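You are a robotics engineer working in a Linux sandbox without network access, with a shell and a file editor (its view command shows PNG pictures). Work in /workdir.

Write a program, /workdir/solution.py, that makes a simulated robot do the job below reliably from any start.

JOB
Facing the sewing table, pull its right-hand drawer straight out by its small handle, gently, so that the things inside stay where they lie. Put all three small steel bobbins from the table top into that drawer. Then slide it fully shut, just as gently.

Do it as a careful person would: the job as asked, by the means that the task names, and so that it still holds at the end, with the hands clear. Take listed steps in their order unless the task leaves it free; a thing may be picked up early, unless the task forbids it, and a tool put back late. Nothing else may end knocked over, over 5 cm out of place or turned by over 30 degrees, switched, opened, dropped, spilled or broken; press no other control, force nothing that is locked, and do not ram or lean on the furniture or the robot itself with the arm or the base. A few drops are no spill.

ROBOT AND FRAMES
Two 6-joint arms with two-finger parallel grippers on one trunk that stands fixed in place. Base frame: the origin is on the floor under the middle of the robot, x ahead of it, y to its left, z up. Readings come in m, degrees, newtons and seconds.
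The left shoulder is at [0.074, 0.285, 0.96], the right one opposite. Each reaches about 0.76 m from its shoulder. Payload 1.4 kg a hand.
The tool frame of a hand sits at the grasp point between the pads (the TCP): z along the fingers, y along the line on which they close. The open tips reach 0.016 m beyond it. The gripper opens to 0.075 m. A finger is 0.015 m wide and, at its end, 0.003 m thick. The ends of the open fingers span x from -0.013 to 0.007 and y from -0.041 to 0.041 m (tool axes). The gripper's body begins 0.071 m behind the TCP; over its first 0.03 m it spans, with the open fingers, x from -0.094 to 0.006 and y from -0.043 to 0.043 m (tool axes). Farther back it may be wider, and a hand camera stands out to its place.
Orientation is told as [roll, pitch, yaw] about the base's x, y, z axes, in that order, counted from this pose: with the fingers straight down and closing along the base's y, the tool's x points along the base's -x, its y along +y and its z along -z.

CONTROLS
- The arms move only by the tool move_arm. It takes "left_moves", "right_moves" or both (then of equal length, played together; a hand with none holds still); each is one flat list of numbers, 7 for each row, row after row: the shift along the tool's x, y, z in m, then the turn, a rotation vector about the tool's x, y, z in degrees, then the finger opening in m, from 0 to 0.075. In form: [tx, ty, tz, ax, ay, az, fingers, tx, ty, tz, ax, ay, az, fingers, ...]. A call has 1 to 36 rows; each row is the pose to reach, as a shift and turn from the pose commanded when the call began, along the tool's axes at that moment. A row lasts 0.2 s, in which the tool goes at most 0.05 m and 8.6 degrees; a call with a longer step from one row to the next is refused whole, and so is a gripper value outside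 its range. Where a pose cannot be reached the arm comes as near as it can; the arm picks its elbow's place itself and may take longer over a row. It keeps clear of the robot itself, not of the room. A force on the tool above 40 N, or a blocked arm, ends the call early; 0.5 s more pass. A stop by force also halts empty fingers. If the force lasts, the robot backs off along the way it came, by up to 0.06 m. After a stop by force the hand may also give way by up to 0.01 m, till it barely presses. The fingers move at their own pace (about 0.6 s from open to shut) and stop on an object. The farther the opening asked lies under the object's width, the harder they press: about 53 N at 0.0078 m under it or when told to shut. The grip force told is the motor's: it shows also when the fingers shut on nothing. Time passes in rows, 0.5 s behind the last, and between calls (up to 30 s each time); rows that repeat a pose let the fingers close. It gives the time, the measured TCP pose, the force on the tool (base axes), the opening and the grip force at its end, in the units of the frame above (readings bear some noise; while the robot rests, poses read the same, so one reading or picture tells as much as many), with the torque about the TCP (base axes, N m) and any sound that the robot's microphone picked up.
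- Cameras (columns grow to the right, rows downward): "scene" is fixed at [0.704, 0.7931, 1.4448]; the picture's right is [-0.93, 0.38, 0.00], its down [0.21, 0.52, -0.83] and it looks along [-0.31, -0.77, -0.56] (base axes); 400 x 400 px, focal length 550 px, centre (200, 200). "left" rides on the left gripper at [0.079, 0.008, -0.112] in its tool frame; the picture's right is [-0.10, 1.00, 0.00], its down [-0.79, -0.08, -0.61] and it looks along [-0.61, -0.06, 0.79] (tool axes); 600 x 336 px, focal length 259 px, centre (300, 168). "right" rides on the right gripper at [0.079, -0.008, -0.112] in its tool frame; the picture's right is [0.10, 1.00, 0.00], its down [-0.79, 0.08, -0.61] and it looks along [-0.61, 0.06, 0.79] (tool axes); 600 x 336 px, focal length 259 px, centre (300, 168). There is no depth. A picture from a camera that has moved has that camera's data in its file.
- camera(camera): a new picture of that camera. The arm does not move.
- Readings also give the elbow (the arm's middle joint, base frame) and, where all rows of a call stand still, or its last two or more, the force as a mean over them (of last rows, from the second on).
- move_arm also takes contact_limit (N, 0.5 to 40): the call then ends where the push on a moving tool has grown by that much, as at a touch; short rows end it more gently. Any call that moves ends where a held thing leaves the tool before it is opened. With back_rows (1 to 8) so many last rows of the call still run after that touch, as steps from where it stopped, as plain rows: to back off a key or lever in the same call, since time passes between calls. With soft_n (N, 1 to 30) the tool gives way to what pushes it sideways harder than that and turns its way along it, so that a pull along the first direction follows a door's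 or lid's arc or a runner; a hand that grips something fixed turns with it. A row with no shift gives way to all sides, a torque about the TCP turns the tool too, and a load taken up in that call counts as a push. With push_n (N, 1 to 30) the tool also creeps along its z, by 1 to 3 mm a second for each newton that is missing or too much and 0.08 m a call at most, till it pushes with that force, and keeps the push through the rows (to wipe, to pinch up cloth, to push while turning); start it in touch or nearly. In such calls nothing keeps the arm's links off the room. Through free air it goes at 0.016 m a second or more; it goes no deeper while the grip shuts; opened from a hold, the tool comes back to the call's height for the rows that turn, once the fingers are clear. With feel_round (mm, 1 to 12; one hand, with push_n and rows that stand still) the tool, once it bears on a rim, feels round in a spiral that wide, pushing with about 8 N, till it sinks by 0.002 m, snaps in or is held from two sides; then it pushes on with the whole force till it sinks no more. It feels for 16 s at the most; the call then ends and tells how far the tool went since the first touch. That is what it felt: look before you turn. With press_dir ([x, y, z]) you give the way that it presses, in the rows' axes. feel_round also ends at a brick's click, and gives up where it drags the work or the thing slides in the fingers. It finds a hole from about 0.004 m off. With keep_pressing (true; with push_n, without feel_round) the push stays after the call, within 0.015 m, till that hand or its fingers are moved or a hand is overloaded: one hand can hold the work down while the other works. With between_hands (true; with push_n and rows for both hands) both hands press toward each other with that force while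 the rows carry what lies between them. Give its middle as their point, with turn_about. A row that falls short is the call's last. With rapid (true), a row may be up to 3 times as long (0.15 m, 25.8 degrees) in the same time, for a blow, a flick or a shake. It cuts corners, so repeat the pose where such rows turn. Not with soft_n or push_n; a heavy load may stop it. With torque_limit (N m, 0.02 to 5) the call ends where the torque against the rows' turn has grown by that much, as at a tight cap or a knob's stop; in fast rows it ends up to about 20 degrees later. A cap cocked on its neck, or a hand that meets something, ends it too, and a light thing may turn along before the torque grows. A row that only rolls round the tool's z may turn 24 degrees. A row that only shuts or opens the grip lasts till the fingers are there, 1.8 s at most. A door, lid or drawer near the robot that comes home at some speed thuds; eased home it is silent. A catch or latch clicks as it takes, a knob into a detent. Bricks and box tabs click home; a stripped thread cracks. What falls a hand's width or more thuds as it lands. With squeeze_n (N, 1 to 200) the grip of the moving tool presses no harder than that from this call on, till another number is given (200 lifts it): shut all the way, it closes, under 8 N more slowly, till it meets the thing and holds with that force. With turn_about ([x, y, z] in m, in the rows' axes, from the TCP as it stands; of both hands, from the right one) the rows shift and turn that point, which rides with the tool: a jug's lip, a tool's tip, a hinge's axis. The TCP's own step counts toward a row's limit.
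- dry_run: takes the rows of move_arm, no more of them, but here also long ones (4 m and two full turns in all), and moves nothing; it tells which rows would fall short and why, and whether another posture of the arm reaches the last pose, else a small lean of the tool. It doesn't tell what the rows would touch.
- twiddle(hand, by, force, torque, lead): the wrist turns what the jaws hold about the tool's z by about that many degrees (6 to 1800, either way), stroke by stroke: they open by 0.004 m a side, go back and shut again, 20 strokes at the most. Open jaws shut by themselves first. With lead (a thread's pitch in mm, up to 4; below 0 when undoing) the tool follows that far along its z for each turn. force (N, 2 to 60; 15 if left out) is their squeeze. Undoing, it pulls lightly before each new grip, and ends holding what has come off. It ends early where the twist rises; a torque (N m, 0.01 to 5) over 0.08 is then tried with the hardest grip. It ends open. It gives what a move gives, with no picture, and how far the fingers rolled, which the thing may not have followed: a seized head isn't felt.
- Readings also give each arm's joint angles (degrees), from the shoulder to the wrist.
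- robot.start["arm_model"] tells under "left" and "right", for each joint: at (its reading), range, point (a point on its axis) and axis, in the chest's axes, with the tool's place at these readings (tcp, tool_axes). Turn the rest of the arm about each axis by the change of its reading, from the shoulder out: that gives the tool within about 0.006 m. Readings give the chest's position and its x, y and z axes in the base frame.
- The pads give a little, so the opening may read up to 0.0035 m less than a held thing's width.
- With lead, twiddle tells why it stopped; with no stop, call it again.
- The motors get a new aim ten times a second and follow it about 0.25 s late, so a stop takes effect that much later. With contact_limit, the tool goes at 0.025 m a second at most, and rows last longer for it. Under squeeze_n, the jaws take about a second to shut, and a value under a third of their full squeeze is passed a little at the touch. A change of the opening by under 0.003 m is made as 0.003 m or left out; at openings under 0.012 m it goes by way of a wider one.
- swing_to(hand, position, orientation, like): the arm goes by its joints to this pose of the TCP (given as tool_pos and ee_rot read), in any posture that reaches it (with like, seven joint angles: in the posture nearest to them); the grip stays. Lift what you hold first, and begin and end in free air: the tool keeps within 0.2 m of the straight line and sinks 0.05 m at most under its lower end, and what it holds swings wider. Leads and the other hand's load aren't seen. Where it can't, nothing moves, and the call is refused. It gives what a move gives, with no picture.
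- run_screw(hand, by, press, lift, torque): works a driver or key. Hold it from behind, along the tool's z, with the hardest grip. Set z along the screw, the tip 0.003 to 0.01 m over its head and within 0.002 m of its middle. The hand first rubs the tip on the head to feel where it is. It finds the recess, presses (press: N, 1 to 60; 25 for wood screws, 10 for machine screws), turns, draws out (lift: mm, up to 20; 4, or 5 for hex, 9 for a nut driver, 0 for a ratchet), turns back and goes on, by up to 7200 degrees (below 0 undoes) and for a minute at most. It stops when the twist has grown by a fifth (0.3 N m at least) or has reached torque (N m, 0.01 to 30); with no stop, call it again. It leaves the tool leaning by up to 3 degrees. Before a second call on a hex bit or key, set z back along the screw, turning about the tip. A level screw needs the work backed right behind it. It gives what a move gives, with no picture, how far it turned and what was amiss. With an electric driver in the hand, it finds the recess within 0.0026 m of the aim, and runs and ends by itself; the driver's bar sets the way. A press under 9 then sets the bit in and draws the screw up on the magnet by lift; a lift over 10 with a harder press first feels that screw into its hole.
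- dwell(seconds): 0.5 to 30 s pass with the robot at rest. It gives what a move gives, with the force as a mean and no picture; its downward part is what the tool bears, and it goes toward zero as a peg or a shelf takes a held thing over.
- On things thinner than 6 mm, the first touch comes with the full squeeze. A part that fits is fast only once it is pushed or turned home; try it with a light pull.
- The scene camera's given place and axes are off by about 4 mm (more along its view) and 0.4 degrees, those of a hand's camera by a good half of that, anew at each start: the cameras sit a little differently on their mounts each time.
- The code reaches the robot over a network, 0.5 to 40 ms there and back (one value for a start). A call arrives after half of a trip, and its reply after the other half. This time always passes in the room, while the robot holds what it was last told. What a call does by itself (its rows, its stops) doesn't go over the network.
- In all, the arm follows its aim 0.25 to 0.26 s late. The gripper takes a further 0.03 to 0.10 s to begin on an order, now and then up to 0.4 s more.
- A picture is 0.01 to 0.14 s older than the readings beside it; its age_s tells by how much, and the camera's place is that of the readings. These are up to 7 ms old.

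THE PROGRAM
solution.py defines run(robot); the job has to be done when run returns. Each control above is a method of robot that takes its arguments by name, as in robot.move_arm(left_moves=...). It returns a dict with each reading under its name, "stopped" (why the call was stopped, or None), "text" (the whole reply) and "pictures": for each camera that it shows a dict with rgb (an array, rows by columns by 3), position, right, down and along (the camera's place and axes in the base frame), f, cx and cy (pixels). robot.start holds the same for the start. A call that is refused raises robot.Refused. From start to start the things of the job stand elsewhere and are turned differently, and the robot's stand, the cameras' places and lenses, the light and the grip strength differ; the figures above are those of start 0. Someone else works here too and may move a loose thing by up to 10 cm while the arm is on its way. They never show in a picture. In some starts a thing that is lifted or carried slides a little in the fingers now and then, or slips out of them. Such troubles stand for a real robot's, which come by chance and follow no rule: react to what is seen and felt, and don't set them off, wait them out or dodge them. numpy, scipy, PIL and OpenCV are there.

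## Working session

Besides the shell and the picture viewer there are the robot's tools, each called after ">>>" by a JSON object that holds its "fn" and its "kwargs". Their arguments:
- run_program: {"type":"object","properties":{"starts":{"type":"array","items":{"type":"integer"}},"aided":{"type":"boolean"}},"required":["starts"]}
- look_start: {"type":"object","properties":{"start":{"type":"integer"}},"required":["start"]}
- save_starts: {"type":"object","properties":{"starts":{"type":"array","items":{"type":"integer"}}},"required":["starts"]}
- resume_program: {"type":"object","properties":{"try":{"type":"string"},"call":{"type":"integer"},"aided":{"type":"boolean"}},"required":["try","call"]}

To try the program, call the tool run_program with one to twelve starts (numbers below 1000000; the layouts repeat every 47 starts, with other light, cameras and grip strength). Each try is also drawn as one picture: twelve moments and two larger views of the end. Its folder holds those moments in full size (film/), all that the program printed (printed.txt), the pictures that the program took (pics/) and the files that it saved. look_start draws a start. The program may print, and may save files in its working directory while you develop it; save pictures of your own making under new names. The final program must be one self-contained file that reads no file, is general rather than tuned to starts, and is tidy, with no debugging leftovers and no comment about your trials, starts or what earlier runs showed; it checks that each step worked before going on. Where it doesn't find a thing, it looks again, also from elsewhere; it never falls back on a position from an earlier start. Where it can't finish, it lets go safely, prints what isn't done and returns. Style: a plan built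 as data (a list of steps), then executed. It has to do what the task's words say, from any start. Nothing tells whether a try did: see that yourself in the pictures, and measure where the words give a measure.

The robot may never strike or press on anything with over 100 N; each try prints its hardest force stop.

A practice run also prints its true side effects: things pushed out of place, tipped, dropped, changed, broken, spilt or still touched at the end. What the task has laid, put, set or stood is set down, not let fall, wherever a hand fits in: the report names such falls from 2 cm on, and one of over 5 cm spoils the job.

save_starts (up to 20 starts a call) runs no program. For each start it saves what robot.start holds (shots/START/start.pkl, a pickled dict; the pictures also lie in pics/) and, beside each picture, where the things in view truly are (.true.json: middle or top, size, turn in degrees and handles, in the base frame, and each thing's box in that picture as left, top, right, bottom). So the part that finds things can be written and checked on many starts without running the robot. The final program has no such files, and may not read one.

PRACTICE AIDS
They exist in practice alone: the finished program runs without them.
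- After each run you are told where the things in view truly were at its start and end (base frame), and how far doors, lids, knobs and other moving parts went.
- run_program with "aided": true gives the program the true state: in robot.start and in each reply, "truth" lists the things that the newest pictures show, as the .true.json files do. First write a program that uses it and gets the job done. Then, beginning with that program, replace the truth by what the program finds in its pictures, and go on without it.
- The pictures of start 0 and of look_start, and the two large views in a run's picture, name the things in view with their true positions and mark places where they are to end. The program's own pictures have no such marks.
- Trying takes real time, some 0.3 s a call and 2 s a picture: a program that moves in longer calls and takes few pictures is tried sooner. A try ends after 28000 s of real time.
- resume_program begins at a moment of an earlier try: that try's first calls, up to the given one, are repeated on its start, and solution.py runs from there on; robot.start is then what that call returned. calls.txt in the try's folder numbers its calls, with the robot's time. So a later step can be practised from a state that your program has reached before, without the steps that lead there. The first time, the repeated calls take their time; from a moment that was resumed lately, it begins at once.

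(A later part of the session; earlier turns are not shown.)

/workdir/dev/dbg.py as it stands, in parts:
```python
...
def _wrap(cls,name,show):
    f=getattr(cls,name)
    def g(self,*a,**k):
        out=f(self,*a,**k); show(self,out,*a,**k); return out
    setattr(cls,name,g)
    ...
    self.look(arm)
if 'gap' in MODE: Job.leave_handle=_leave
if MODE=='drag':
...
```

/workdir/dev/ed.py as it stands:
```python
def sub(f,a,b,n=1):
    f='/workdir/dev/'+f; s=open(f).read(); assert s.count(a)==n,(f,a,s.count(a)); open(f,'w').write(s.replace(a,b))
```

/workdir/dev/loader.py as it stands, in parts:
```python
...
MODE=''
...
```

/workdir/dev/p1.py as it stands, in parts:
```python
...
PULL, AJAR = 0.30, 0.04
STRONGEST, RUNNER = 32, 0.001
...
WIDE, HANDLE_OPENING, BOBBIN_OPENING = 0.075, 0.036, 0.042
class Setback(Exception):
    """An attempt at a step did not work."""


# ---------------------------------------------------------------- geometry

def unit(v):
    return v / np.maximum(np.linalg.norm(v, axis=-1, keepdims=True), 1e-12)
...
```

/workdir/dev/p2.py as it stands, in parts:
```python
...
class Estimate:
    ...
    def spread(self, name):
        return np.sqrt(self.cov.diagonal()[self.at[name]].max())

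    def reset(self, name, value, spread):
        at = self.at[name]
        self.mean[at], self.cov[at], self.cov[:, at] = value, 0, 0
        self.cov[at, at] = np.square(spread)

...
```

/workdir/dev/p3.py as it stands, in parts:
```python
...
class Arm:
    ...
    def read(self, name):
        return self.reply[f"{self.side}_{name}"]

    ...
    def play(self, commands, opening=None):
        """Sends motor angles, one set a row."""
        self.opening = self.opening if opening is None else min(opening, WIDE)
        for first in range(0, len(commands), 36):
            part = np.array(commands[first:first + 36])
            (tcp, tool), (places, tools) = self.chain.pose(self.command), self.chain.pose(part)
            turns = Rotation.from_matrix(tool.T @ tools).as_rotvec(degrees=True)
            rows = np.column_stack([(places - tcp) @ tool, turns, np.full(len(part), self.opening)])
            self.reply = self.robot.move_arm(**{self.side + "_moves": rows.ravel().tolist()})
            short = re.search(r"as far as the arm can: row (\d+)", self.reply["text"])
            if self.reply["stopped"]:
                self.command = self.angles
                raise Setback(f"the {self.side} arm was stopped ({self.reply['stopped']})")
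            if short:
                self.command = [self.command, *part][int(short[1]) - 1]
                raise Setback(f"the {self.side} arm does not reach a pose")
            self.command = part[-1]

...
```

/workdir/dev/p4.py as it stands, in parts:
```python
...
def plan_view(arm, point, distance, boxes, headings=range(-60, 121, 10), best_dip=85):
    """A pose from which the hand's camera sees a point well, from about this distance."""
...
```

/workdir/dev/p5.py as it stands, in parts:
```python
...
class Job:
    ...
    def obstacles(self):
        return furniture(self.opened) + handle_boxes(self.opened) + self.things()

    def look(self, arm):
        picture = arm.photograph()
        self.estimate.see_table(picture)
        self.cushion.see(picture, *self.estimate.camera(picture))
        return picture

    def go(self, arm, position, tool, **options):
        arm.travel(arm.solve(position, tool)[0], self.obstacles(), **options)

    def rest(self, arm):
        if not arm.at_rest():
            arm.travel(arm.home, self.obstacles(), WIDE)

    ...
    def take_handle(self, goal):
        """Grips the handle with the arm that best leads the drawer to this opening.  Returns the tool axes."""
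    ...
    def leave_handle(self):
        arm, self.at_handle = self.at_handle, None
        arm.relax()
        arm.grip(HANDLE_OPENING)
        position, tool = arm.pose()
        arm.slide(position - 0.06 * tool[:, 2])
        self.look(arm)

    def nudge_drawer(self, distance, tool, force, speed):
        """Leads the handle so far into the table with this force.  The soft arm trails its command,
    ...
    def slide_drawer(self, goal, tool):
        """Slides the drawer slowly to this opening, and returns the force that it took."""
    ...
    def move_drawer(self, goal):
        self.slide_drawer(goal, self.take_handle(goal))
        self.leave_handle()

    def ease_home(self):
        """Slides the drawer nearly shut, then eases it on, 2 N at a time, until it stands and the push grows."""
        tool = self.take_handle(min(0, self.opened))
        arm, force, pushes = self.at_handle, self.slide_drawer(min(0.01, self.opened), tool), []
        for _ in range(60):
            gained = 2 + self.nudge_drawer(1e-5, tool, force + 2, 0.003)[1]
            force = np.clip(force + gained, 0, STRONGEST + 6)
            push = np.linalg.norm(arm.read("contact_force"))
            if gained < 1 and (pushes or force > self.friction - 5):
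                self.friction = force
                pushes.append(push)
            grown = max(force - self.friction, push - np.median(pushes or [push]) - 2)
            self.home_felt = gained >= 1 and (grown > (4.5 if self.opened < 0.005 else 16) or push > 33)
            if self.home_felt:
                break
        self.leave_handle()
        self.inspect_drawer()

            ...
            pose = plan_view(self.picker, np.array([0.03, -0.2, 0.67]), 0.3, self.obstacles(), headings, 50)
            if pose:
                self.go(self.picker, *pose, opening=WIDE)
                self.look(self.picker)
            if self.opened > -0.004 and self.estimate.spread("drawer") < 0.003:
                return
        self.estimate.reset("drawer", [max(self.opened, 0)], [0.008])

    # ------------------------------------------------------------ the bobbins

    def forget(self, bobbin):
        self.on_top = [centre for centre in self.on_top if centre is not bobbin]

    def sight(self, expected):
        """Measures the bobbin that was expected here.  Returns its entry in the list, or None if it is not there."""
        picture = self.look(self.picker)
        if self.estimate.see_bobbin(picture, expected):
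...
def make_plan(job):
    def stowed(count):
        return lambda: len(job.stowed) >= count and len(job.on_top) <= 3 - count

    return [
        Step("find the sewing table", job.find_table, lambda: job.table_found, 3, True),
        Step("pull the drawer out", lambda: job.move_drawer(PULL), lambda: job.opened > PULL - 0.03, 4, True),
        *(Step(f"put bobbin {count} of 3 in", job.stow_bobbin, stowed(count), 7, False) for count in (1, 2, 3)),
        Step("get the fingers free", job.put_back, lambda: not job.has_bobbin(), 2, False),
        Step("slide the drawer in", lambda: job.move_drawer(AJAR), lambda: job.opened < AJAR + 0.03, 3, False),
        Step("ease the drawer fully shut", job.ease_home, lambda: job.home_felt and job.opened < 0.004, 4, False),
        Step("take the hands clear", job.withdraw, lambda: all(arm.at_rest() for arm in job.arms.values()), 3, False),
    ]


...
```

View /workdir/dev/b.png

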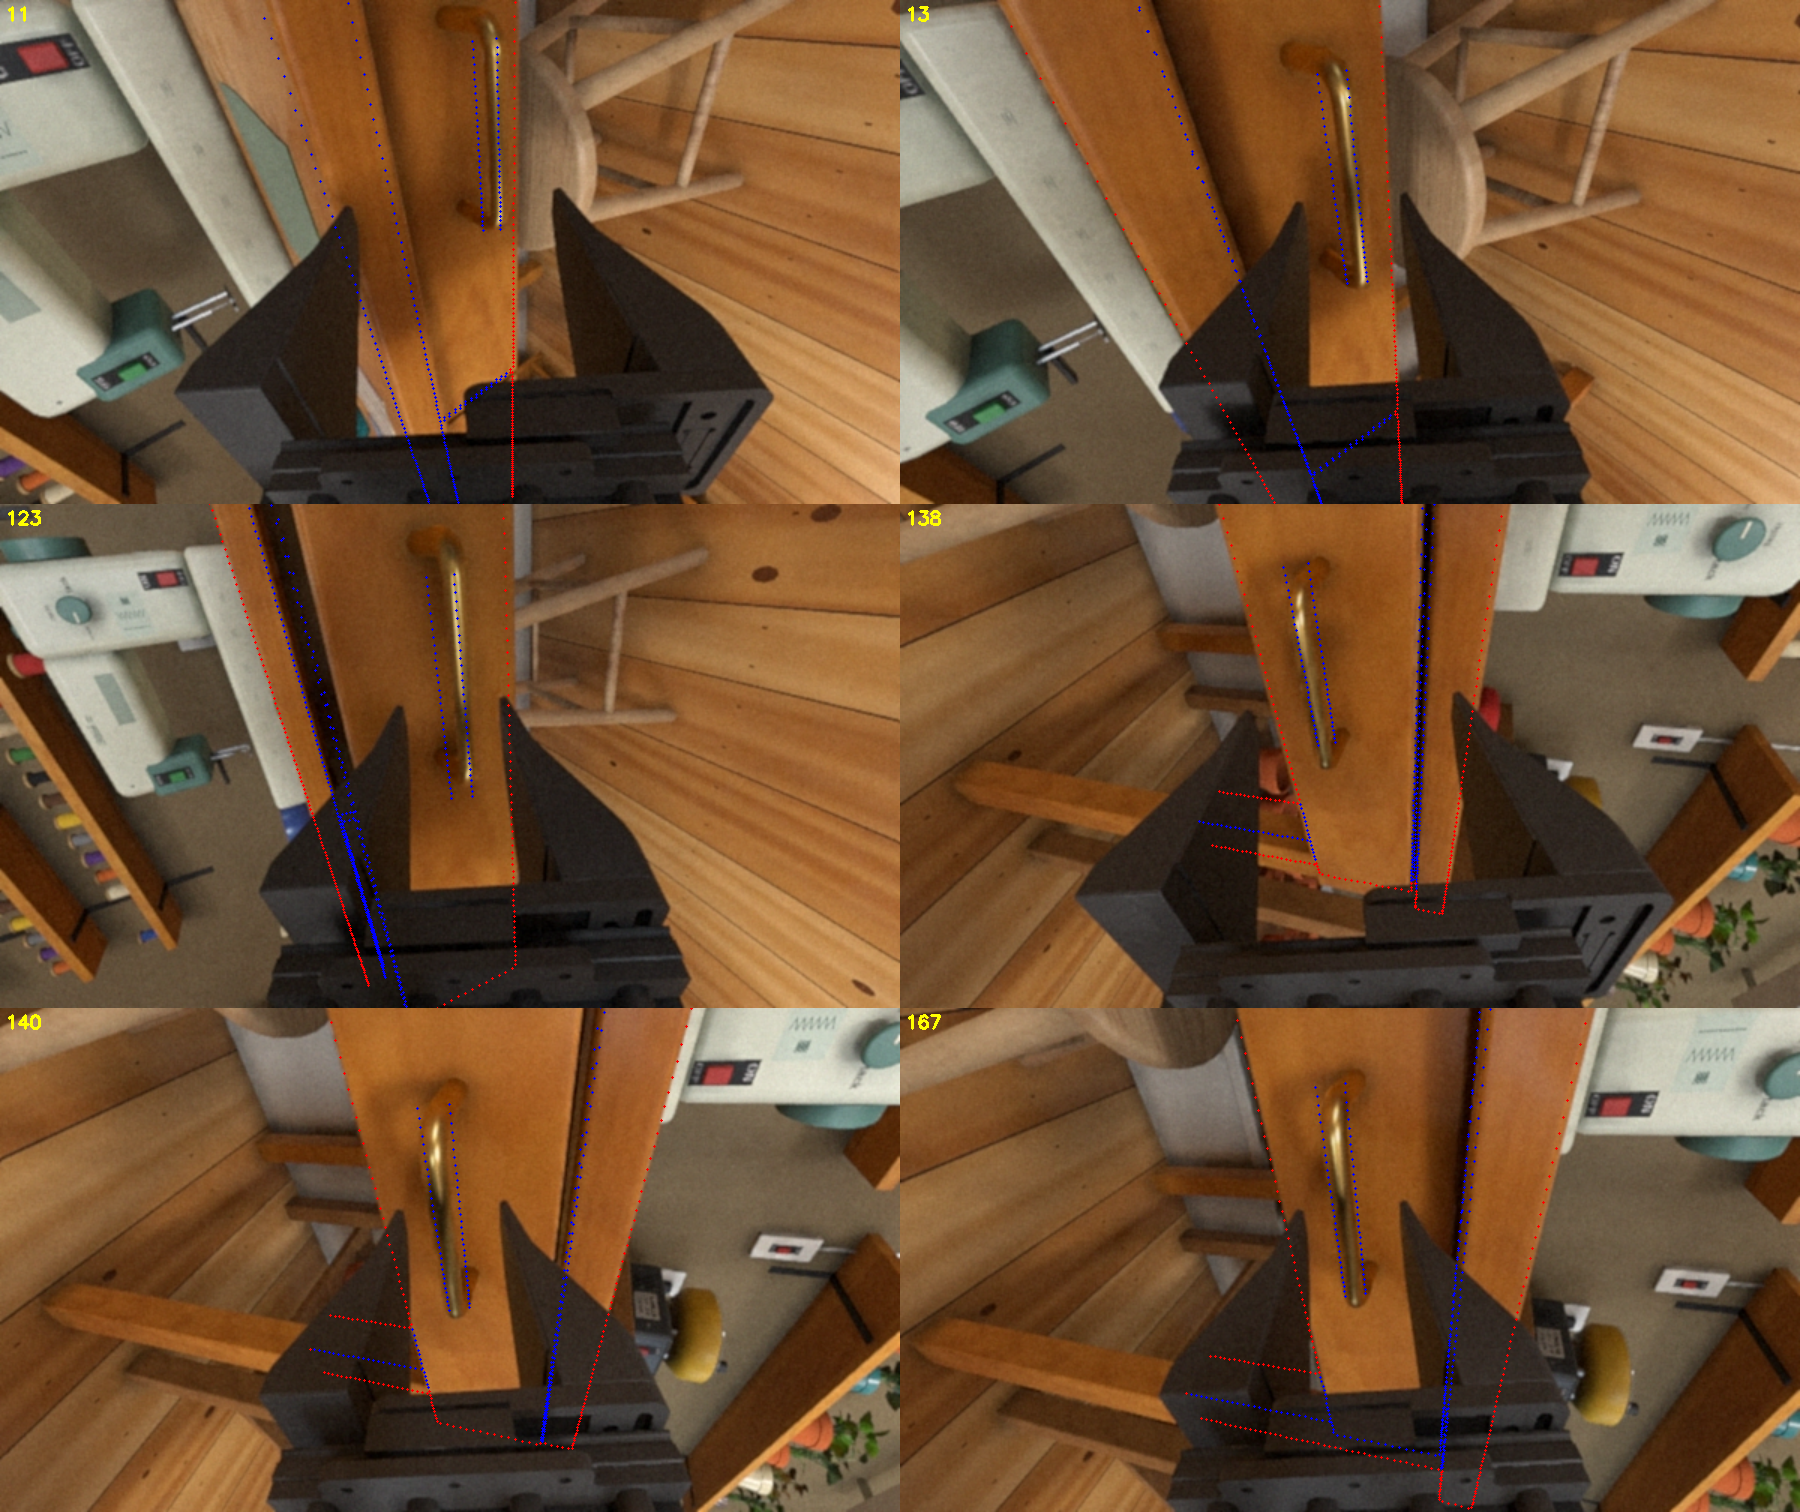

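```bash
cd /workdir && sed -n 157,181p runs/032_start433/trace.txt | cut -c1-170; for s in 432 434; do echo $s; grep -n "bear\|gap\|While\|table" runs/032_start$s/trace.txt | tail -42 | cut -c1-150; done
```

```text
#136  table left (23, 50) dr 39.7 place [636.6 -68.3 -44.9]
#137 slide left [-99.1   8.2 706. ] err [-0.8  0.7  0.4] F [-0.7  0.1 -1.2] w 74.7 
#138  table left (29, 59) dr 39.7 place [636.6 -68.3 -44.9]
#139 slide left [-70.2   5.7 678.2] err [-0.9  0.7  1. ] F [-4.   0.4  5.3] w 35.7 
#140  table left (45, 12) dr 53.0 place [636.2 -67.1 -44.9]
#141 slide left [-54.7   3.2 670.5] err [-1.6  1.  -1.6] F [-3.3 -0.3  2.9] w 35.7 
#142 grip 0 0.0099 59.3 [-56.2   4.2 669.2] dip 15
#144 bear [5. 0. 0.] f [0. 0. 0.] at [-54.9   3.4 668.1] F [-11.6  -2.8   8.8] rot [-0.1 -0.   0.1]
#145 bear [10.  0.  0.] f [5. 0. 0.] at [-47.    3.5 668.1] F [-12.   -0.2   6.6] rot [ 0.  -0.6  0. ]
#146 bear [25.  0.  0.] f [8.5 0.  0. ] at [-23.1   5.4 669.4] F [-13.   -0.8   8.9] rot [ 0.1 -0.6  0. ]
#147 bear [9.7 0.  0. ] f [10.6  0.   0. ] at [-14.7   8.1 670.5] F [-17.7  -3.1   9.8] rot [ 0.1 -0.5  0.2]
#148 bear [0. 0. 0.] f [15.4  0.   0. ] at [-15.    7.7 669.3] F [-20.1  -2.9   9.9] rot [ 0.1 -0.6  0.1]
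#149 bear [0. 0. 0.] f [18.1  0.   0. ] at [-14.4   7.6 670.5] F [-16.   -2.4   6.9] rot [ 0.1 -0.7  0. ]
#150 bear [0. 0. 0.] f [18.9  0.   0. ] at [-14.4   7.6 670.5] F [-13.3  -1.9   4.7] rot [ 0.1 -0.7  0. ]
#151 bear [0. 0. 0.] f [20.9  0.   0. ] at [-14.4   7.6 670.5] F [-14.8  -1.3   3.2] rot [ 0.1 -0.7  0. ]
#152 bear [0. 0. 0.] f [23.  0.  0.] at [-14.7   8.7 670.5] F [-19.9  -2.4   8.2] rot [ 0.1 -0.7  0.1]
#153 bear [0. 0. 0.] f [25.6  0.   0. ] at [-14.4   8.8 670.7] F [-22.1  -3.8   8.4] rot [ 0.1 -0.7  0.1]
#154 bear [0. 0. 0.] f [26.8  0.   0. ] at [-14.4   8.8 670.7] F [-25.3  -3.1  11.3] rot [ 0.1 -0.7  0.1]
While trying to ease the drawer fully shut: the left arm was stopped (stopped in row 3 (left hand): the force on the tool passed its limit at 40 N (the readings are from 
gap pushed ['0.0'] u -15.9
gap relaxed ['0.0'] u -15.6
#159 grip 0.036 0.0357 0.1 [-15.6   9.1 670.4] dip 14
gap opened ['0.0'] u -15.6
#161 slide left [-73.6  14.1 684.8] err [ 0.4 -0.5 -3.7] F [ 3.   0.4 -4.4] w 35.7  stops so far: 1, the hardest at 40 N
gap left ['0.0'] u -73.2
432
196:#163 bear [0. 0. 0.] f [18.2  0.   0. ] at [-11.5 -16.7 673.1] F [-18.5  -2.    8.1] rot [-0.3 -0.6 -0.3]
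197:#164 bear [0. 0. 0.] f [18.8  0.   0. ] at [-11.6 -16.7 672.7] F [-18.3  -2.8   8.1] rot [-0.4 -0.5 -0.3]
198:#165 bear [0. 0. 0.] f [21.  0.  0.] at [-10.7 -16.5 672.2] F [-17.1  -2.8   7.8] rot [-0.3 -0.2 -0.3]
199:#166 bear [0. 0. 0.] f [20.8  0.   0. ] at [ -9.1 -16.2 672.7] F [-20.2  -2.8  11.3] rot [-0.3 -0.2 -0.3]
200:#167 bear [0. 0. 0.] f [19.2  0.   0. ] at [ -8.4 -16.4 672.8] F [-19.4  -3.6  10.8] rot [-0.3 -0.2 -0.4]
201:#168 bear [0. 0. 0.] f [19.6  0.   0. ] at [ -7.5 -15.9 672.2] F [-19.1  -2.2  10.2] rot [-0.4  0.  -0.3]
202:#169 bear [0. 0. 0.] f [19.4  0.   0. ] at [ -6.6 -16.  672.2] F [-17.3  -2.2   9.2] rot [-0.4  0.  -0.4]
203:#170 bear [0. 0. 0.] f [19.2  0.   0. ] at [ -6.6 -16.  672.2] F [-16.8  -2.5   8.2] rot [-0.4  0.  -0.4]
204:#171 bear [0. 0. 0.] f [21.2  0.   0. ] at [ -5.3 -16.7 672.4] F [-18.5  -2.    9.3] rot [-0.4  0.  -0.4]
205:#172 bear [0. 0. 0.] f [19.9  0.   0. ] at [ -4.8 -16.6 673.1] F [-17.7  -2.8   9.5] rot [-0.3 -0.1 -0.4]
206:#173 bear [0. 0. 0.] f [20.9  0.   0. ] at [ -3.8 -16.4 672.5] F [-15.3  -0.7   7.3] rot [-0.4  0.  -0.4]
207:#174 bear [0. 0. 0.] f [20.5  0.   0. ] at [ -3.1 -16.3 672.1] F [-20.   -2.9   9.7] rot [-0.4  0.  -0.4]
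208:#175 bear [0. 0. 0.] f [20.6  0.   0. ] at [ -2.6 -16.2 672.8] F [-19.9  -1.1  10.5] rot [-0.3 -0.1 -0.4]
209:#176 bear [0. 0. 0.] f [21.5  0.   0. ] at [ -2.7 -16.2 672.4] F [-22.7  -2.4  11.4] rot [-0.4  0.  -0.4]
210:While trying to ease the drawer fully shut: the left arm was stopped (stopped in row 3 (left hand): the force on the tool passed its limit at 40 N
211:gap pushed ['0.0'] u -3.2
212:gap relaxed ['0.0'] u -3.6
214:gap opened ['0.0'] u -3.3
216:gap left ['0.0'] u -60.3
217:#185  table left (64, 9) dr 2.2 place [650.8 -65.5 -44.7]
219:#187  table left (48, 25) dr 1.8 place [650.7 -65.5 -44.7]
221:#189  table left (52, 9) dr 1.3 place [650.6 -65.4 -44.7]
224:#193 bear [0. 0. 0.] f [2. 0. 0.] at [ -3.7 -17.3 671.4] F [-6.7 -1.6  3.8] rot [-0.2 -0.5  0.1] stops so far: 1, the hardest at 40 N
225:#194 bear [0. 0. 0.] f [5.2 0.  0. ] at [ -3.6 -18.5 671. ] F [-8.1 -1.1  4.6] rot [-0.2 -0.4  0. ] stops so far: 1, the hardest at 40 N
226:#195 bear [0. 0. 0.] f [6.9 0.  0. ] at [ -3.1 -18.4 671.7] F [-13.9  -1.8  10. ] rot [-0.2 -0.5  0. ] stops so far: 1, the hardest at 40 N
227:#196 bear [0. 0. 0.] f [7.9 0.  0. ] at [ -3.1 -18.4 671.7] F [-9.5 -0.6  5.1] rot [-0.2 -0.5  0. ] stops so far: 1, the hardest at 40 N
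228:#197 bear [0. 0. 0.] f [9.9 0.  0. ] at [ -3.1 -18.4 671.7] F [-10.5  -0.8   5.2] rot [-0.2 -0.5  0. ] stops so far: 1, the hardest at 40 N
229:#198 bear [0. 0. 0.] f [11.9  0.   0. ] at [ -2.6 -18.6 672.4] F [-11.9  -1.9   5.5] rot [-0.2 -0.6 -0.1] stops so far: 1, the hardest at 40 N
230:#199 bear [0. 0. 0.] f [12.7  0.   0. ] at [ -2.8 -18.3 672. ] F [-16.4  -1.8   8.8] rot [-0.2 -0.5  0. ] stops so far: 1, the hardest at 40 N
231:#200 bear [0. 0. 0.] f [15.2  0.   0. ] at [ -2.7 -18.6 672. ] F [-13.4  -2.    6.7] rot [-0.2 -0.5 -0.1] stops so far: 1, the hardest at 40 N
232:#201 bear [0. 0. 0.] f [17.  0.  0.] at [ -3.  -18.4 671.2] F [-19.7  -2.    9. ] rot [-0.2 -0.4  0. ] stops so far: 1, the hardest at 40 N
233:#202 bear [0. 0. 0.] f [19.7  0.   0. ] at [ -2.8 -18.6 671.6] F [-18.3  -3.1   8.8] rot [-0.2 -0.5 -0.1] stops so far: 1, the hardest at 40 N
234:#203 bear [0. 0. 0.] f [21.3  0.   0. ] at [ -2.5 -18.6 671.9] F [-17.7  -2.2   6.2] rot [-0.2 -0.5 -0.1] stops so far: 1, the hardest at 40 N
235:#204 bear [0. 0. 0.] f [22.5  0.   0. ] at [ -2.5 -18.6 671.9] F [-22.9  -2.8  10.2] rot [-0.2 -0.5 -0.1] stops so far: 1, the hardest at 40 N
236:#205 bear [0. 0. 0.] f [24.5  0.   0. ] at [ -2.2 -18.5 672.1] F [-22.4  -3.1   9.6] rot [-0.3 -0.5 -0. ] stops so far: 1, the hardest at 40 N
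237:#206 bear [0. 0. 0.] f [25.8  0.   0. ] at [ -2.2 -18.5 672.1] F [-25.5  -2.9  10.7] rot [-0.3 -0.5 -0. ] stops so far: 1, the hardest at 40 N
238:gap pushed ['0.0'] u -2.2
239:gap relaxed ['0.0'] u -3.1
241:gap opened ['0.0'] u -3.4
243:gap left ['0.0'] u -62.7
244:#214  table left (67, 11) dr 0.2 place [650.5 -65.3 -44.7]
247:#217  table right (64, 38) dr 2.4 place [649.8 -65.7 -44.8]
434
157:#135  table right (21, 31) dr 45.7 place [705.6 -64.6 -45. ]
159:#137  table right (39, 27) dr 45.9 place [705.5 -64.9 -44.9]
165:#144 bear [5. 0. 0.] f [0. 0. 0.] at [-45.9 -20.5 671.9] F [-3.4  2.4  0.7] rot [-2.1 -2.   0.1]
166:#145 bear [10.  0.  0.] f [1.3 0.  0. ] at [-45.7 -21.1 670.7] F [-9.7 -8.8  6.7] rot [-2.1 -2.   0.3]
167:#146 bear [10.  0.  0.] f [4.3 0.  0. ] at [-44.6 -21.2 670.9] F [-12.4 -14.6  11.1] rot [-2.  -2.   0.2]
168:#147 bear [10.  0.  0.] f [7.1 0.  0. ] at [-43.6 -20.9 671.9] F [-13.4  -6.7   4.7] rot [-2.  -2.1  0.2]
169:#148 bear [10.  0.  0.] f [9.9 0.  0. ] at [-42.6 -21.4 671.5] F [-14.6 -10.9   6.7] rot [-2.1 -2.   0.1]
170:#149 bear [10.  0.  0.] f [12.7  0.   0. ] at [-37.1 -22.  671.5] F [-16.  -10.9   6.8] rot [-2.2 -2.   0. ]
171:#150 bear [25.  0.  0.] f [14.2  0.   0. ] at [-12.4 -22.7 671.3] F [-15.6  -9.6   4.7] rot [-2.3 -1.6  0.2]
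172:#151 bear [0. 0. 0.] f [16.2  0.   0. ] at [-11.4 -22.6 671.5] F [-14.7  -5.9   3.9] rot [-2.3 -1.6  0.2]
173:#152 bear [0. 0. 0.] f [17.9  0.   0. ] at [ -9.3 -23.  671.4] F [-14.7  -4.4   1.7] rot [-2.3 -1.5  0.4]
174:#153 bear [0. 0. 0.] f [19.2  0.   0. ] at [ -4.1 -23.1 671.6] F [-16.1  -7.3   4.9] rot [-2.4 -1.3  0.5]
175:#154 bear [0. 0. 0.] f [19.4  0.   0. ] at [  0.6 -23.1 671.7] F [-17.9 -11.5   8. ] rot [-2.4 -1.4  0.5]
176:#155 bear [0. 0. 0.] f [19.7  0.   0. ] at [  5.8 -23.4 671.2] F [-17.6 -11.5   8.4] rot [-2.6 -1.2  0.6]
177:#156 bear [0. 0. 0.] f [19.9  0.   0. ] at [ 11.3 -23.2 671. ] F [-17.9 -14.3  10. ] rot [-2.5 -1.1  0.7]
178:While trying to ease the drawer fully shut: the right arm was stopped (stopped in row 8 (right hand): the force on the tool passed its limit at 40
179:gap pushed ['0.0'] u 6.6
180:gap relaxed ['0.0'] u 5.5
182:gap opened ['0.0'] u 9.7
184:gap left ['0.0'] u -37.5
185:#165  table right (55, 8) dr -7.1 place [705.6 -64.8 -44.9]
187:#167  table right (35, 14) dr -6.5 place [705.6 -64.8 -44.9]
189:#169  table right (54, 5) dr -6.1 place [705.6 -64.8 -44.9]
195:#176 bear [0. 0. 0.] f [2. 0. 0.] at [  7.5 -19.5 671.5] F [-6.6 -6.3  5.2] rot [-1.9 -1.3  0.2] stops so far: 1, the hardest at 40 N
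196:#177 bear [0. 0. 0.] f [3.8 0.  0. ] at [  7.7 -19.6 671.4] F [-6.3 -3.5  3.7] rot [-1.9 -1.3  0.1] stops so far: 1, the hardest at 40 N
197:#178 bear [0. 0. 0.] f [5.7 0.  0. ] at [  9.1 -20.1 671.4] F [-7.8 -6.5  5.3] rot [-2.  -1.3 -0.1] stops so far: 1, the hardest at 40 N
198:#179 bear [0. 0. 0.] f [7.2 0.  0. ] at [  8.9 -19.8 671.7] F [-10.8  -9.4   8.4] rot [-1.8 -1.4 -0. ] stops so far: 1, the hardest at 40 N
199:#180 bear [0. 0. 0.] f [9.3 0.  0. ] at [  9.9 -20.5 671.1] F [-11.7  -9.3   7.2] rot [-1.8 -1.4 -0.1] stops so far: 1, the hardest at 40 N
200:#181 bear [0. 0. 0.] f [10.9  0.   0. ] at [ 10.6 -20.4 671.8] F [-14.4 -12.    9.2] rot [-1.7 -1.4 -0. ] stops so far: 1, the hardest at 40 N
201:#182 bear [0. 0. 0.] f [12.6  0.   0. ] at [ 10.8 -20.7 671.5] F [-12.   -4.4   1.2] rot [-1.8 -1.4 -0.1] stops so far: 1, the hardest at 40 N
202:#183 bear [0. 0. 0.] f [14.6  0.   0. ] at [ 11.6 -21.  671.4] F [-14.5  -5.    2.9] rot [-1.9 -1.4 -0.1] stops so far: 1, the hardest at 40 N
203:#184 bear [0. 0. 0.] f [16.3  0.   0. ] at [ 11.6 -21.  671.4] F [-16.9 -10.9   6.9] rot [-1.9 -1.4 -0.1] stops so far: 1, the hardest at 40 N
204:#185 bear [0. 0. 0.] f [18.3  0.   0. ] at [ 12.8 -21.1 672. ] F [-19.1 -13.    8.1] rot [-1.8 -1.5 -0.2] stops so far: 1, the hardest at 40 N
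205:#186 bear [0. 0. 0.] f [19.8  0.   0. ] at [ 12.7 -21.3 671.1] F [-21.7 -14.    9. ] rot [-2.  -1.5 -0.2] stops so far: 1, the hardest at 40 N
206:#187 bear [0. 0. 0.] f [21.9  0.   0. ] at [ 13.6 -21.6 671.1] F [-24.3 -16.6  10.3] rot [-2.  -1.5 -0.2] stops so far: 1, the hardest at 40 N
207:#188 bear [0. 0. 0.] f [23.6  0.   0. ] at [ 13.6 -21.5 671.5] F [-23.3 -11.5   5.6] rot [-1.9 -1.5 -0.2] stops so far: 1, the hardest at 40 N
208:gap pushed ['0.0'] u 13.6
209:gap relaxed ['0.0'] u 8.1
211:gap opened ['0.0'] u 14.7
213:gap left ['0.0'] u -34.3
214:#196  table right (39, 21) dr -12.8 place [705.6 -64.9 -44.9]
216:#198  table right (112, 13) dr 0.2 place [705.5 -65.1 -44.9]
```

```bash
cd /workdir && rm -rf dev_backup4 && mkdir dev_backup4 && cp dev/p?.py dev/dbg.py dev_backup4/ && cd dev && python3 - <<'E'
from ed import sub
sub('p1.py','''    """An attempt at a step did not work."""
''','''    """An attempt at a step did not work."""


class Stopped(Setback):
    """The robot ended a move early."""
''')
sub('p3.py','''raise Setback(f"the {self.side} arm was stopped''','''raise Stopped(f"the {self.side} arm was stopped''')
s=open('p5.py').read()
a=s.index('    def ease_home(self):'); b=s.index('    # ------------------------------------------------------------ the bobbins')
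s=s[:a]+'''    def slide_in(self):
        self.move_drawer(AJAR)
        self.inspect_drawer()

    def feel_for_home(self, tool, force):
        """Eases the drawer on, 2 N at a time.  Returns whether it came to stand while the push grew."""
        pushes = []
        for _ in range(60):
            gained = 2 + self.nudge_drawer(1e-5, tool, force + 2, 0.003)[1]
            force = np.clip(force + gained, 0, STRONGEST + 6)
            push = np.linalg.norm(self.at_handle.read("contact_force"))
            if gained < 1 and (pushes or force > self.friction - 5):
                self.friction = force
                pushes.append(push)
            grown = max(force - self.friction, push - np.median(pushes or [push]) - 2)
            if gained >= 1 and (grown > (4.5 if self.opened < 0.005 else 16) or push > STRONGEST):
                return True
        return False

    def ease_home(self):
        """Slides the drawer nearly shut, eases it on until it is felt to stand, and looks whether it is shut."""
        tool = self.take_handle(min(0, self.opened))
        try:
            self.home_felt = self.feel_for_home(tool, self.slide_drawer(min(0.01, self.opened), tool))
        except Stopped:
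            self.home_felt = True
        self.leave_handle()
        self.inspect_drawer()

    def inspect_drawer(self):
        """Looks along the table's front, where a drawer that is not quite shut stands out from the leg."""
        self.rest(self.arms["left"])
        expected = [max(self.opened, 0)]
        for headings in ((50, 60), (30, 40), (70, 80)):
            self.estimate.reset("drawer", expected, [0.01])
            pose = plan_view(self.picker, np.array([0.03, -0.2, 0.67]), 0.3, self.obstacles(), headings, 50)
            if pose:
                self.go(self.picker, *pose, opening=WIDE)
                self.look(self.picker)
            if self.opened > -0.004 and self.estimate.spread("drawer") < 0.003:
                return
        self.estimate.reset("drawer", expected, [0.01])

'''+s[b:]
open('p5.py','w').write(s)
sub('p5.py','''lambda: job.move_drawer(AJAR), lambda: job.opened < AJAR''','''job.slide_in, lambda: job.opened < AJAR''')
sub('dbg.py','''if 'gap' in MODE:''','''def _ins(j,o):
    if 'truth' not in j.robot.start: return
    H=[np.array(t['handles'][0]) for t in j.robot.start['truth'] if t['name']=='sewing table right drawer'][0]
    c=[o for n,k,o in _R.log if n=='camera'][-1]
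    print('inspected %.1f+-%.1f true'%(j.opened*1e3,j.estimate.spread('drawer')*1e3),*['%.1f'%(-(np.array(t['handles'][0])-H)@np.array([1,-1,0])/2**.5*1e3) for t in c['truth'] if t['name']=='sewing table right drawer'])
_wrap(Job,'inspect_drawer',_ins)
if 'gap' in MODE:''')
E
cd /workdir && sed "s/MODE=''/MODE='drawer'/" dev/loader.py > solution.py && cat solution.py && python3 -c "import solution"
```

```text
import sys; sys.path.insert(0,'/workdir/dev')
MODE='drawer'
exec(''.join(open(f'/workdir/dev/{k}.py').read() for k in ('p1','p2','p3','p4','p5','dbg')))
```

>>> {"fn": "run_program", "kwargs": {"starts": [433,434,432,357,373,329], "aided": true}}

```text
start 433: the program ran to its end; ended at 182 s after 84 calls; force stops 0; side effects: none; picture: runs/033_start433/film.png
truly, at the start (base frame, m): sewing table right drawer middle [0.787, -0.211, 0.651], slid to 0.0 (shut 0.0, open 0.34); bobbin middle [0.537, -0.31, 0.757], turned 151.0 degrees; bobbin middle [0.622, -0.392, 0.757], turned 175.0 degrees; bobbin middle [0.747, -0.386, 0.757], turned 32.0 degrees; rough stone middle [0.364, -0.512, 0.865], turned 116.0 degrees; rough stone middle [0.406, -0.557, 0.864], turned -103.0 degrees; stone tray middle [0.332, -0.587, 0.862], turned -135.0 degrees; pin cushion middle [0.672, -0.431, 0.77]; stone tumbler power switch middle [0.488, -0.679, 0.887], slid to -0.0 (shut 0.0, open 0.012)
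truly, at the end (base frame, m): sewing table right drawer middle [0.787, -0.211, 0.651], slid to 0.0 (shut 0.0, open 0.34); bobbin middle [0.537, -0.31, 0.757], turned 151.0 degrees; bobbin middle [0.622, -0.392, 0.757], turned 175.0 degrees; bobbin middle [0.747, -0.386, 0.757], turned 32.0 degrees; rough stone middle [0.406, -0.557, 0.864], turned -103.0 degrees; stone tray middle [0.332, -0.587, 0.862], turned -135.0 degrees; stone tumbler power switch middle [0.488, -0.679, 0.887], slid to -0.0 (shut 0.0, open 0.012); pin cushion middle [0.672, -0.431, 0.77]
truly, parts that move: sewing table right drawer slides from 0 (shut) to 340 (open) mm: 0 at the start, 0 to 285.4 on the way, 0 at the end; stone tumbler power switch slides from 0 (shut) to 12 (open) mm: -0 at the start, -0 to -0 on the way, -0 at the end; sewing machine power switch slides from 0 (shut) to 12 (open) mm: -0 at the start, -0 to -0 on the way, -0 at the end; sewing machine stitch dial turns from 0 (shut) to 180 (open) degrees: 0 at the start, 0 to 0 on the way, 0 at the end; sewing machine hand wheel turns from 0 (shut) to 360 (open) degrees: -0 at the start, -0 to -0 on the way, -0 at the end
inspected 38.5+-0.6 true 38.2
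inspected 0.7+-0.8 true 0.0
All steps are done.

start 434: the program ran to its end; ended at 204 s after 87 calls; force stops 1, the hardest at 40 N; side effects: none; picture: runs/033_start434/film.png
truly, at the start (base frame, m): sewing table right drawer middle [0.858, -0.211, 0.651], slid to 0.0 (shut 0.0, open 0.34); bobbin middle [0.548, -0.319, 0.757], turned 70.0 degrees; bobbin middle [0.508, -0.296, 0.757], turned 135.0 degrees; bobbin middle [0.609, -0.363, 0.757], turned -135.0 degrees; rough stone middle [0.434, -0.512, 0.865], turned 116.0 degrees; rough stone middle [0.477, -0.557, 0.864], turned -103.0 degrees; stone tray middle [0.403, -0.587, 0.862], turned -135.0 degrees
truly, at the end (base frame, m): sewing table right drawer middle [0.858, -0.211, 0.651], slid to 0.0 (shut 0.0, open 0.34); bobbin middle [0.548, -0.319, 0.757], turned 70.0 degrees; bobbin middle [0.508, -0.296, 0.757], turned 135.0 degrees; bobbin middle [0.609, -0.363, 0.757], turned -135.0 degrees; rough stone middle [0.434, -0.512, 0.865], turned 116.0 degrees; rough stone middle [0.477, -0.557, 0.864], turned -103.0 degrees; stone tray middle [0.403, -0.587, 0.862], turned -135.0 degrees; rough stone middle [0.424, -0.608, 0.864], turned 169.0 degrees
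truly, parts that move: sewing table right drawer slides from 0 (shut) to 340 (open) mm: 0 at the start, 0 to 289.2 on the way, 0 at the end; sewing machine power switch slides from 0 (shut) to 12 (open) mm: -0 at the start, -0 to -0 on the way, -0 at the end; sewing machine stitch dial turns from 0 (shut) to 180 (open) degrees: 0 at the start, 0 to 0 on the way, 0 at the end; sewing machine hand wheel turns from 0 (shut) to 360 (open) degrees: -0 at the start, -0 to -0 on the way, -0 at the end; stone tumbler power switch slides from 0 (shut) to 12 (open) mm: -0 at the start, -0 to -0 on the way, -0 at the end
inspected 48.7+-0.6 true 48.1
note #78 heard: thud
inspected 0.2+-0.8 true 0.0
All steps are done.

start 432: the program ran to its end; ended at 185 s after 87 calls; force stops 0; side effects: none; picture: runs/033_start432/film.png
truly, at the start (base frame, m): sewing table right drawer middle [0.787, -0.211, 0.651], slid to 0.0 (shut 0.0, open 0.34); bobbin middle [0.566, -0.2, 0.757], turned 96.0 degrees; bobbin middle [0.713, -0.191, 0.757], turned 129.0 degrees; bobbin middle [0.578, -0.325, 0.757], turned -118.0 degrees; rough stone middle [0.364, -0.512, 0.865], turned 116.0 degrees; rough stone middle [0.31, -0.566, 0.863], turned 160.0 degrees; rough stone middle [0.406, -0.557, 0.864], turned -103.0 degrees; stone tray middle [0.332, -0.587, 0.862], turned -135.0 degrees; rough stone middle [0.353, -0.608, 0.864], turned 169.0 degrees; rough stone middle [0.258, -0.619, 0.863], turned 64.0 degrees; rough stone middle [0.3, -0.661, 0.863], turned -176.0 degrees
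truly, at the end (base frame, m): sewing table right drawer middle [0.787, -0.211, 0.651], slid to 0.0 (shut 0.0, open 0.34); bobbin middle [0.566, -0.2, 0.757], turned 96.0 degrees; bobbin middle [0.713, -0.191, 0.757], turned 129.0 degrees; bobbin middle [0.578, -0.325, 0.757], turned -118.0 degrees; rough stone middle [0.364, -0.512, 0.865], turned 116.0 degrees; rough stone middle [0.406, -0.557, 0.864], turned -103.0 degrees; rough stone middle [0.31, -0.566, 0.863], turned 160.0 degrees; stone tray middle [0.332, -0.587, 0.862], turned -135.0 degrees; rough stone middle [0.353, -0.608, 0.864], turned 169.0 degrees; rough stone middle [0.258, -0.619, 0.863], turned 64.0 degrees; rough stone middle [0.3, -0.661, 0.863], turned -176.0 degrees; stone tumbler power switch middle [0.488, -0.679, 0.887], slid to -0.0 (shut 0.0, open 0.012)
truly, parts that move: sewing table right drawer slides from 0 (shut) to 340 (open) mm: 0 at the start, 0 to 293.8 on the way, 0 at the end; stone tumbler power switch slides from 0 (shut) to 12 (open) mm: -0 at the start, -0 to -0 on the way, -0 at the end; sewing machine power switch slides from 0 (shut) to 12 (open) mm: -0 at the start, -0 to -0 on the way, -0 at the end; sewing machine stitch dial turns from 0 (shut) to 180 (open) degrees: 0 at the start, 0 to 0 on the way, 0 at the end
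inspected 39.5+-0.6 true 41.7
inspected -0.5+-0.8 true 0.0
All steps are done.

start 357: the program ran to its end; ended at 175 s after 79 calls; force stops 0; side effects: none; picture: runs/033_start357/film.png
truly, at the start (base frame, m): sewing table right drawer middle [0.752, -0.246, 0.651], slid to 0.0 (shut 0.0, open 0.34); bobbin middle [0.579, -0.223, 0.757], turned 39.0 degrees; bobbin middle [0.511, -0.245, 0.757], turned 64.0 degrees; bobbin middle [0.454, -0.363, 0.757], turned -138.0 degrees; rough stone middle [0.275, -0.601, 0.863], turned 160.0 degrees; rough stone middle [0.328, -0.547, 0.865], turned 116.0 degrees; rough stone middle [0.222, -0.654, 0.863], turned 64.0 degrees; stone tray middle [0.297, -0.622, 0.862], turned -135.0 degrees; rough stone middle [0.318, -0.644, 0.864], turned 169.0 degrees; rough stone middle [0.371, -0.592, 0.864], turned -103.0 degrees; rough stone middle [0.265, -0.697, 0.863], turned -176.0 degrees; pot saucer middle [0.113, -0.75, 0.862], turned 135.0 degrees; potting bench left drawer middle [0.193, -0.804, 0.751], slid to 0.0 (shut 0.0, open 0.34); stone tumbler middle [0.488, -0.827, 0.935], turned -135.0 degrees; soil scoop middle [0.092, -0.912, 0.871], turned 135.0 degrees
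truly, at the end (base frame, m): sewing table right drawer middle [0.752, -0.246, 0.651], slid to -0.0 (shut 0.0, open 0.34); bobbin middle [0.579, -0.223, 0.757], turned 39.0 degrees; bobbin middle [0.511, -0.245, 0.757], turned 64.0 degrees; bobbin middle [0.454, -0.363, 0.757], turned -138.0 degrees; rough stone middle [0.328, -0.547, 0.865], turned 116.0 degrees; rough stone middle [0.371, -0.592, 0.864], turned -103.0 degrees; rough stone middle [0.275, -0.601, 0.863], turned 160.0 degrees; stone tray middle [0.297, -0.622, 0.862], turned -135.0 degrees; rough stone middle [0.318, -0.644, 0.864], turned 169.0 degrees; rough stone middle [0.222, -0.654, 0.863], turned 64.0 degrees; pin cushion middle [0.636, -0.467, 0.77]; sewing machine stitch dial middle [0.794, -0.313, 0.96], turned to 0.0 degrees (shut 0.0, open 180.0)
truly, parts that move: sewing table right drawer slides from 0 (shut) to 340 (open) mm: 0 at the start, 0 to 295 on the way, -0 at the end; potting bench left drawer slides from 0 (shut) to 340 (open) mm: 0 at the start, 0 to 0 on the way, 0 at the end; stone tumbler power switch slides from 0 (shut) to 12 (open) mm: -0 at the start, -0 to -0 on the way, -0 at the end; stone tumbler lid turns from 0 (shut) to 95 (open) degrees: -0 at the start, -0 to -0 on the way, -0 at the end; sewing machine stitch dial turns from 0 (shut) to 180 (open) degrees: 0 at the start, 0 to 0 on the way, 0 at the end; sewing machine power switch slides from 0 (shut) to 12 (open) mm: -0 at the start, -0 to -0 on the way, -0 at the end; sewing machine hand wheel turns from 0 (shut) to 360 (open) degrees: -0 at the start, -0 to -0 on the way, -0 at the end
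inspected 44.7+-0.5 true 44.5
inspected 0.2+-0.8 true 0.0
All steps are done.

start 373: the program ran to its end; ended at 202 s after 95 calls; force stops 0; side effects: none; picture: runs/033_start373/film.png
truly, at the start (base frame, m): sewing table right drawer middle [0.822, -0.175, 0.651], slid to 0.0 (shut 0.0, open 0.34); bobbin middle [0.698, -0.158, 0.757], turned -112.0 degrees; bobbin middle [0.658, -0.122, 0.757], turned 78.0 degrees; bobbin middle [0.536, -0.314, 0.757], turned -98.0 degrees; rough stone middle [0.399, -0.477, 0.865], turned 116.0 degrees; rough stone middle [0.442, -0.521, 0.864], turned -103.0 degrees; stone tray middle [0.368, -0.552, 0.862], turned -135.0 degrees; rough stone middle [0.388, -0.573, 0.864], turned 169.0 degrees
truly, at the end (base frame, m): sewing table right drawer middle [0.822, -0.175, 0.651], slid to 0.0 (shut 0.0, open 0.34); bobbin middle [0.698, -0.158, 0.757], turned -112.0 degrees; bobbin middle [0.658, -0.122, 0.757], turned 78.0 degrees; bobbin middle [0.536, -0.314, 0.757], turned -98.0 degrees; rough stone middle [0.399, -0.477, 0.865], turned 116.0 degrees; rough stone middle [0.345, -0.53, 0.863], turned 160.0 degrees; rough stone middle [0.442, -0.521, 0.864], turned -103.0 degrees; stone tray middle [0.368, -0.552, 0.862], turned -135.0 degrees; rough stone middle [0.388, -0.573, 0.864], turned 169.0 degrees; rough stone middle [0.293, -0.583, 0.863], turned 64.0 degrees; rough stone middle [0.335, -0.626, 0.863], turned -176.0 degrees; stone tumbler power switch middle [0.523, -0.643, 0.887], slid to -0.0 (shut 0.0, open 0.012)
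truly, parts that move: sewing table right drawer slides from 0 (shut) to 340 (open) mm: 0 at the start, 0 to 293.2 on the way, 0 at the end; stone tumbler power switch slides from 0 (shut) to 12 (open) mm: -0 at the start, -0 to -0 on the way, -0 at the end; sewing machine power switch slides from 0 (shut) to 12 (open) mm: -0 at the start, -0 to -0 on the way, -0 at the end; sewing machine stitch dial turns from 0 (shut) to 180 (open) degrees: 0 at the start, 0 to 0 on the way, 0 at the end; sewing machine hand wheel turns from 0 (shut) to 360 (open) degrees: -0 at the start, -0 to -0 on the way, -0 at the end
inspected 42.6+-0.7 true 43.8
inspected 0.2+-0.8 true 0.0
All steps are done.

start 329: the program ran to its end; ended at 189 s after 88 calls; force stops 1, the hardest at 40 N; side effects: none; picture: runs/033_start329/film.png
truly, at the start (base frame, m): sewing table right drawer middle [0.787, -0.211, 0.651], slid to 0.0 (shut 0.0, open 0.34); bobbin middle [0.595, -0.233, 0.757], turned -63.0 degrees; bobbin middle [0.604, -0.454, 0.757], turned -154.0 degrees; bobbin middle [0.539, -0.235, 0.757], turned -110.0 degrees; rough stone middle [0.364, -0.512, 0.865], turned 116.0 degrees; rough stone middle [0.406, -0.557, 0.864], turned -103.0 degrees; stone tray middle [0.332, -0.587, 0.862], turned -135.0 degrees; rough stone middle [0.353, -0.608, 0.864], turned 169.0 degrees; pin cushion middle [0.672, -0.431, 0.77]
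truly, at the end (base frame, m): sewing table right drawer middle [0.787, -0.211, 0.651], slid to 0.0 (shut 0.0, open 0.34); bobbin middle [0.595, -0.233, 0.757], turned -63.0 degrees; bobbin middle [0.604, -0.454, 0.757], turned -154.0 degrees; bobbin middle [0.539, -0.235, 0.757], turned -110.0 degrees; rough stone middle [0.364, -0.512, 0.865], turned 116.0 degrees; rough stone middle [0.406, -0.557, 0.864], turned -103.0 degrees; rough stone middle [0.31, -0.566, 0.863], turned 160.0 degrees; stone tray middle [0.332, -0.587, 0.862], turned -135.0 degrees; rough stone middle [0.353, -0.608, 0.864], turned 169.0 degrees; rough stone middle [0.258, -0.619, 0.863], turned 64.0 degrees; rough stone middle [0.3, -0.661, 0.863], turned -176.0 degrees; stone tumbler power switch middle [0.488, -0.679, 0.887], slid to -0.0 (shut 0.0, open 0.012); pin cushion middle [0.672, -0.431, 0.77]
truly, parts that move: sewing table right drawer slides from 0 (shut) to 340 (open) mm: 0 at the start, 0 to 295.5 on the way, 0 at the end; stone tumbler power switch slides from 0 (shut) to 12 (open) mm: -0 at the start, -0 to -0 on the way, -0 at the end; sewing machine power switch slides from 0 (shut) to 12 (open) mm: -0 at the start, -0 to -0 on the way, -0 at the end; sewing machine stitch dial turns from 0 (shut) to 180 (open) degrees: 0 at the start, 0 to 0 on the way, 0 at the end; sewing machine hand wheel turns from 0 (shut) to 360 (open) degrees: -0 at the start, -0 to -0 on the way, -0 at the end
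inspected 45.6+-0.6 true 46.0
inspected -0.9+-0.8 true 0.0
All steps are done.
```

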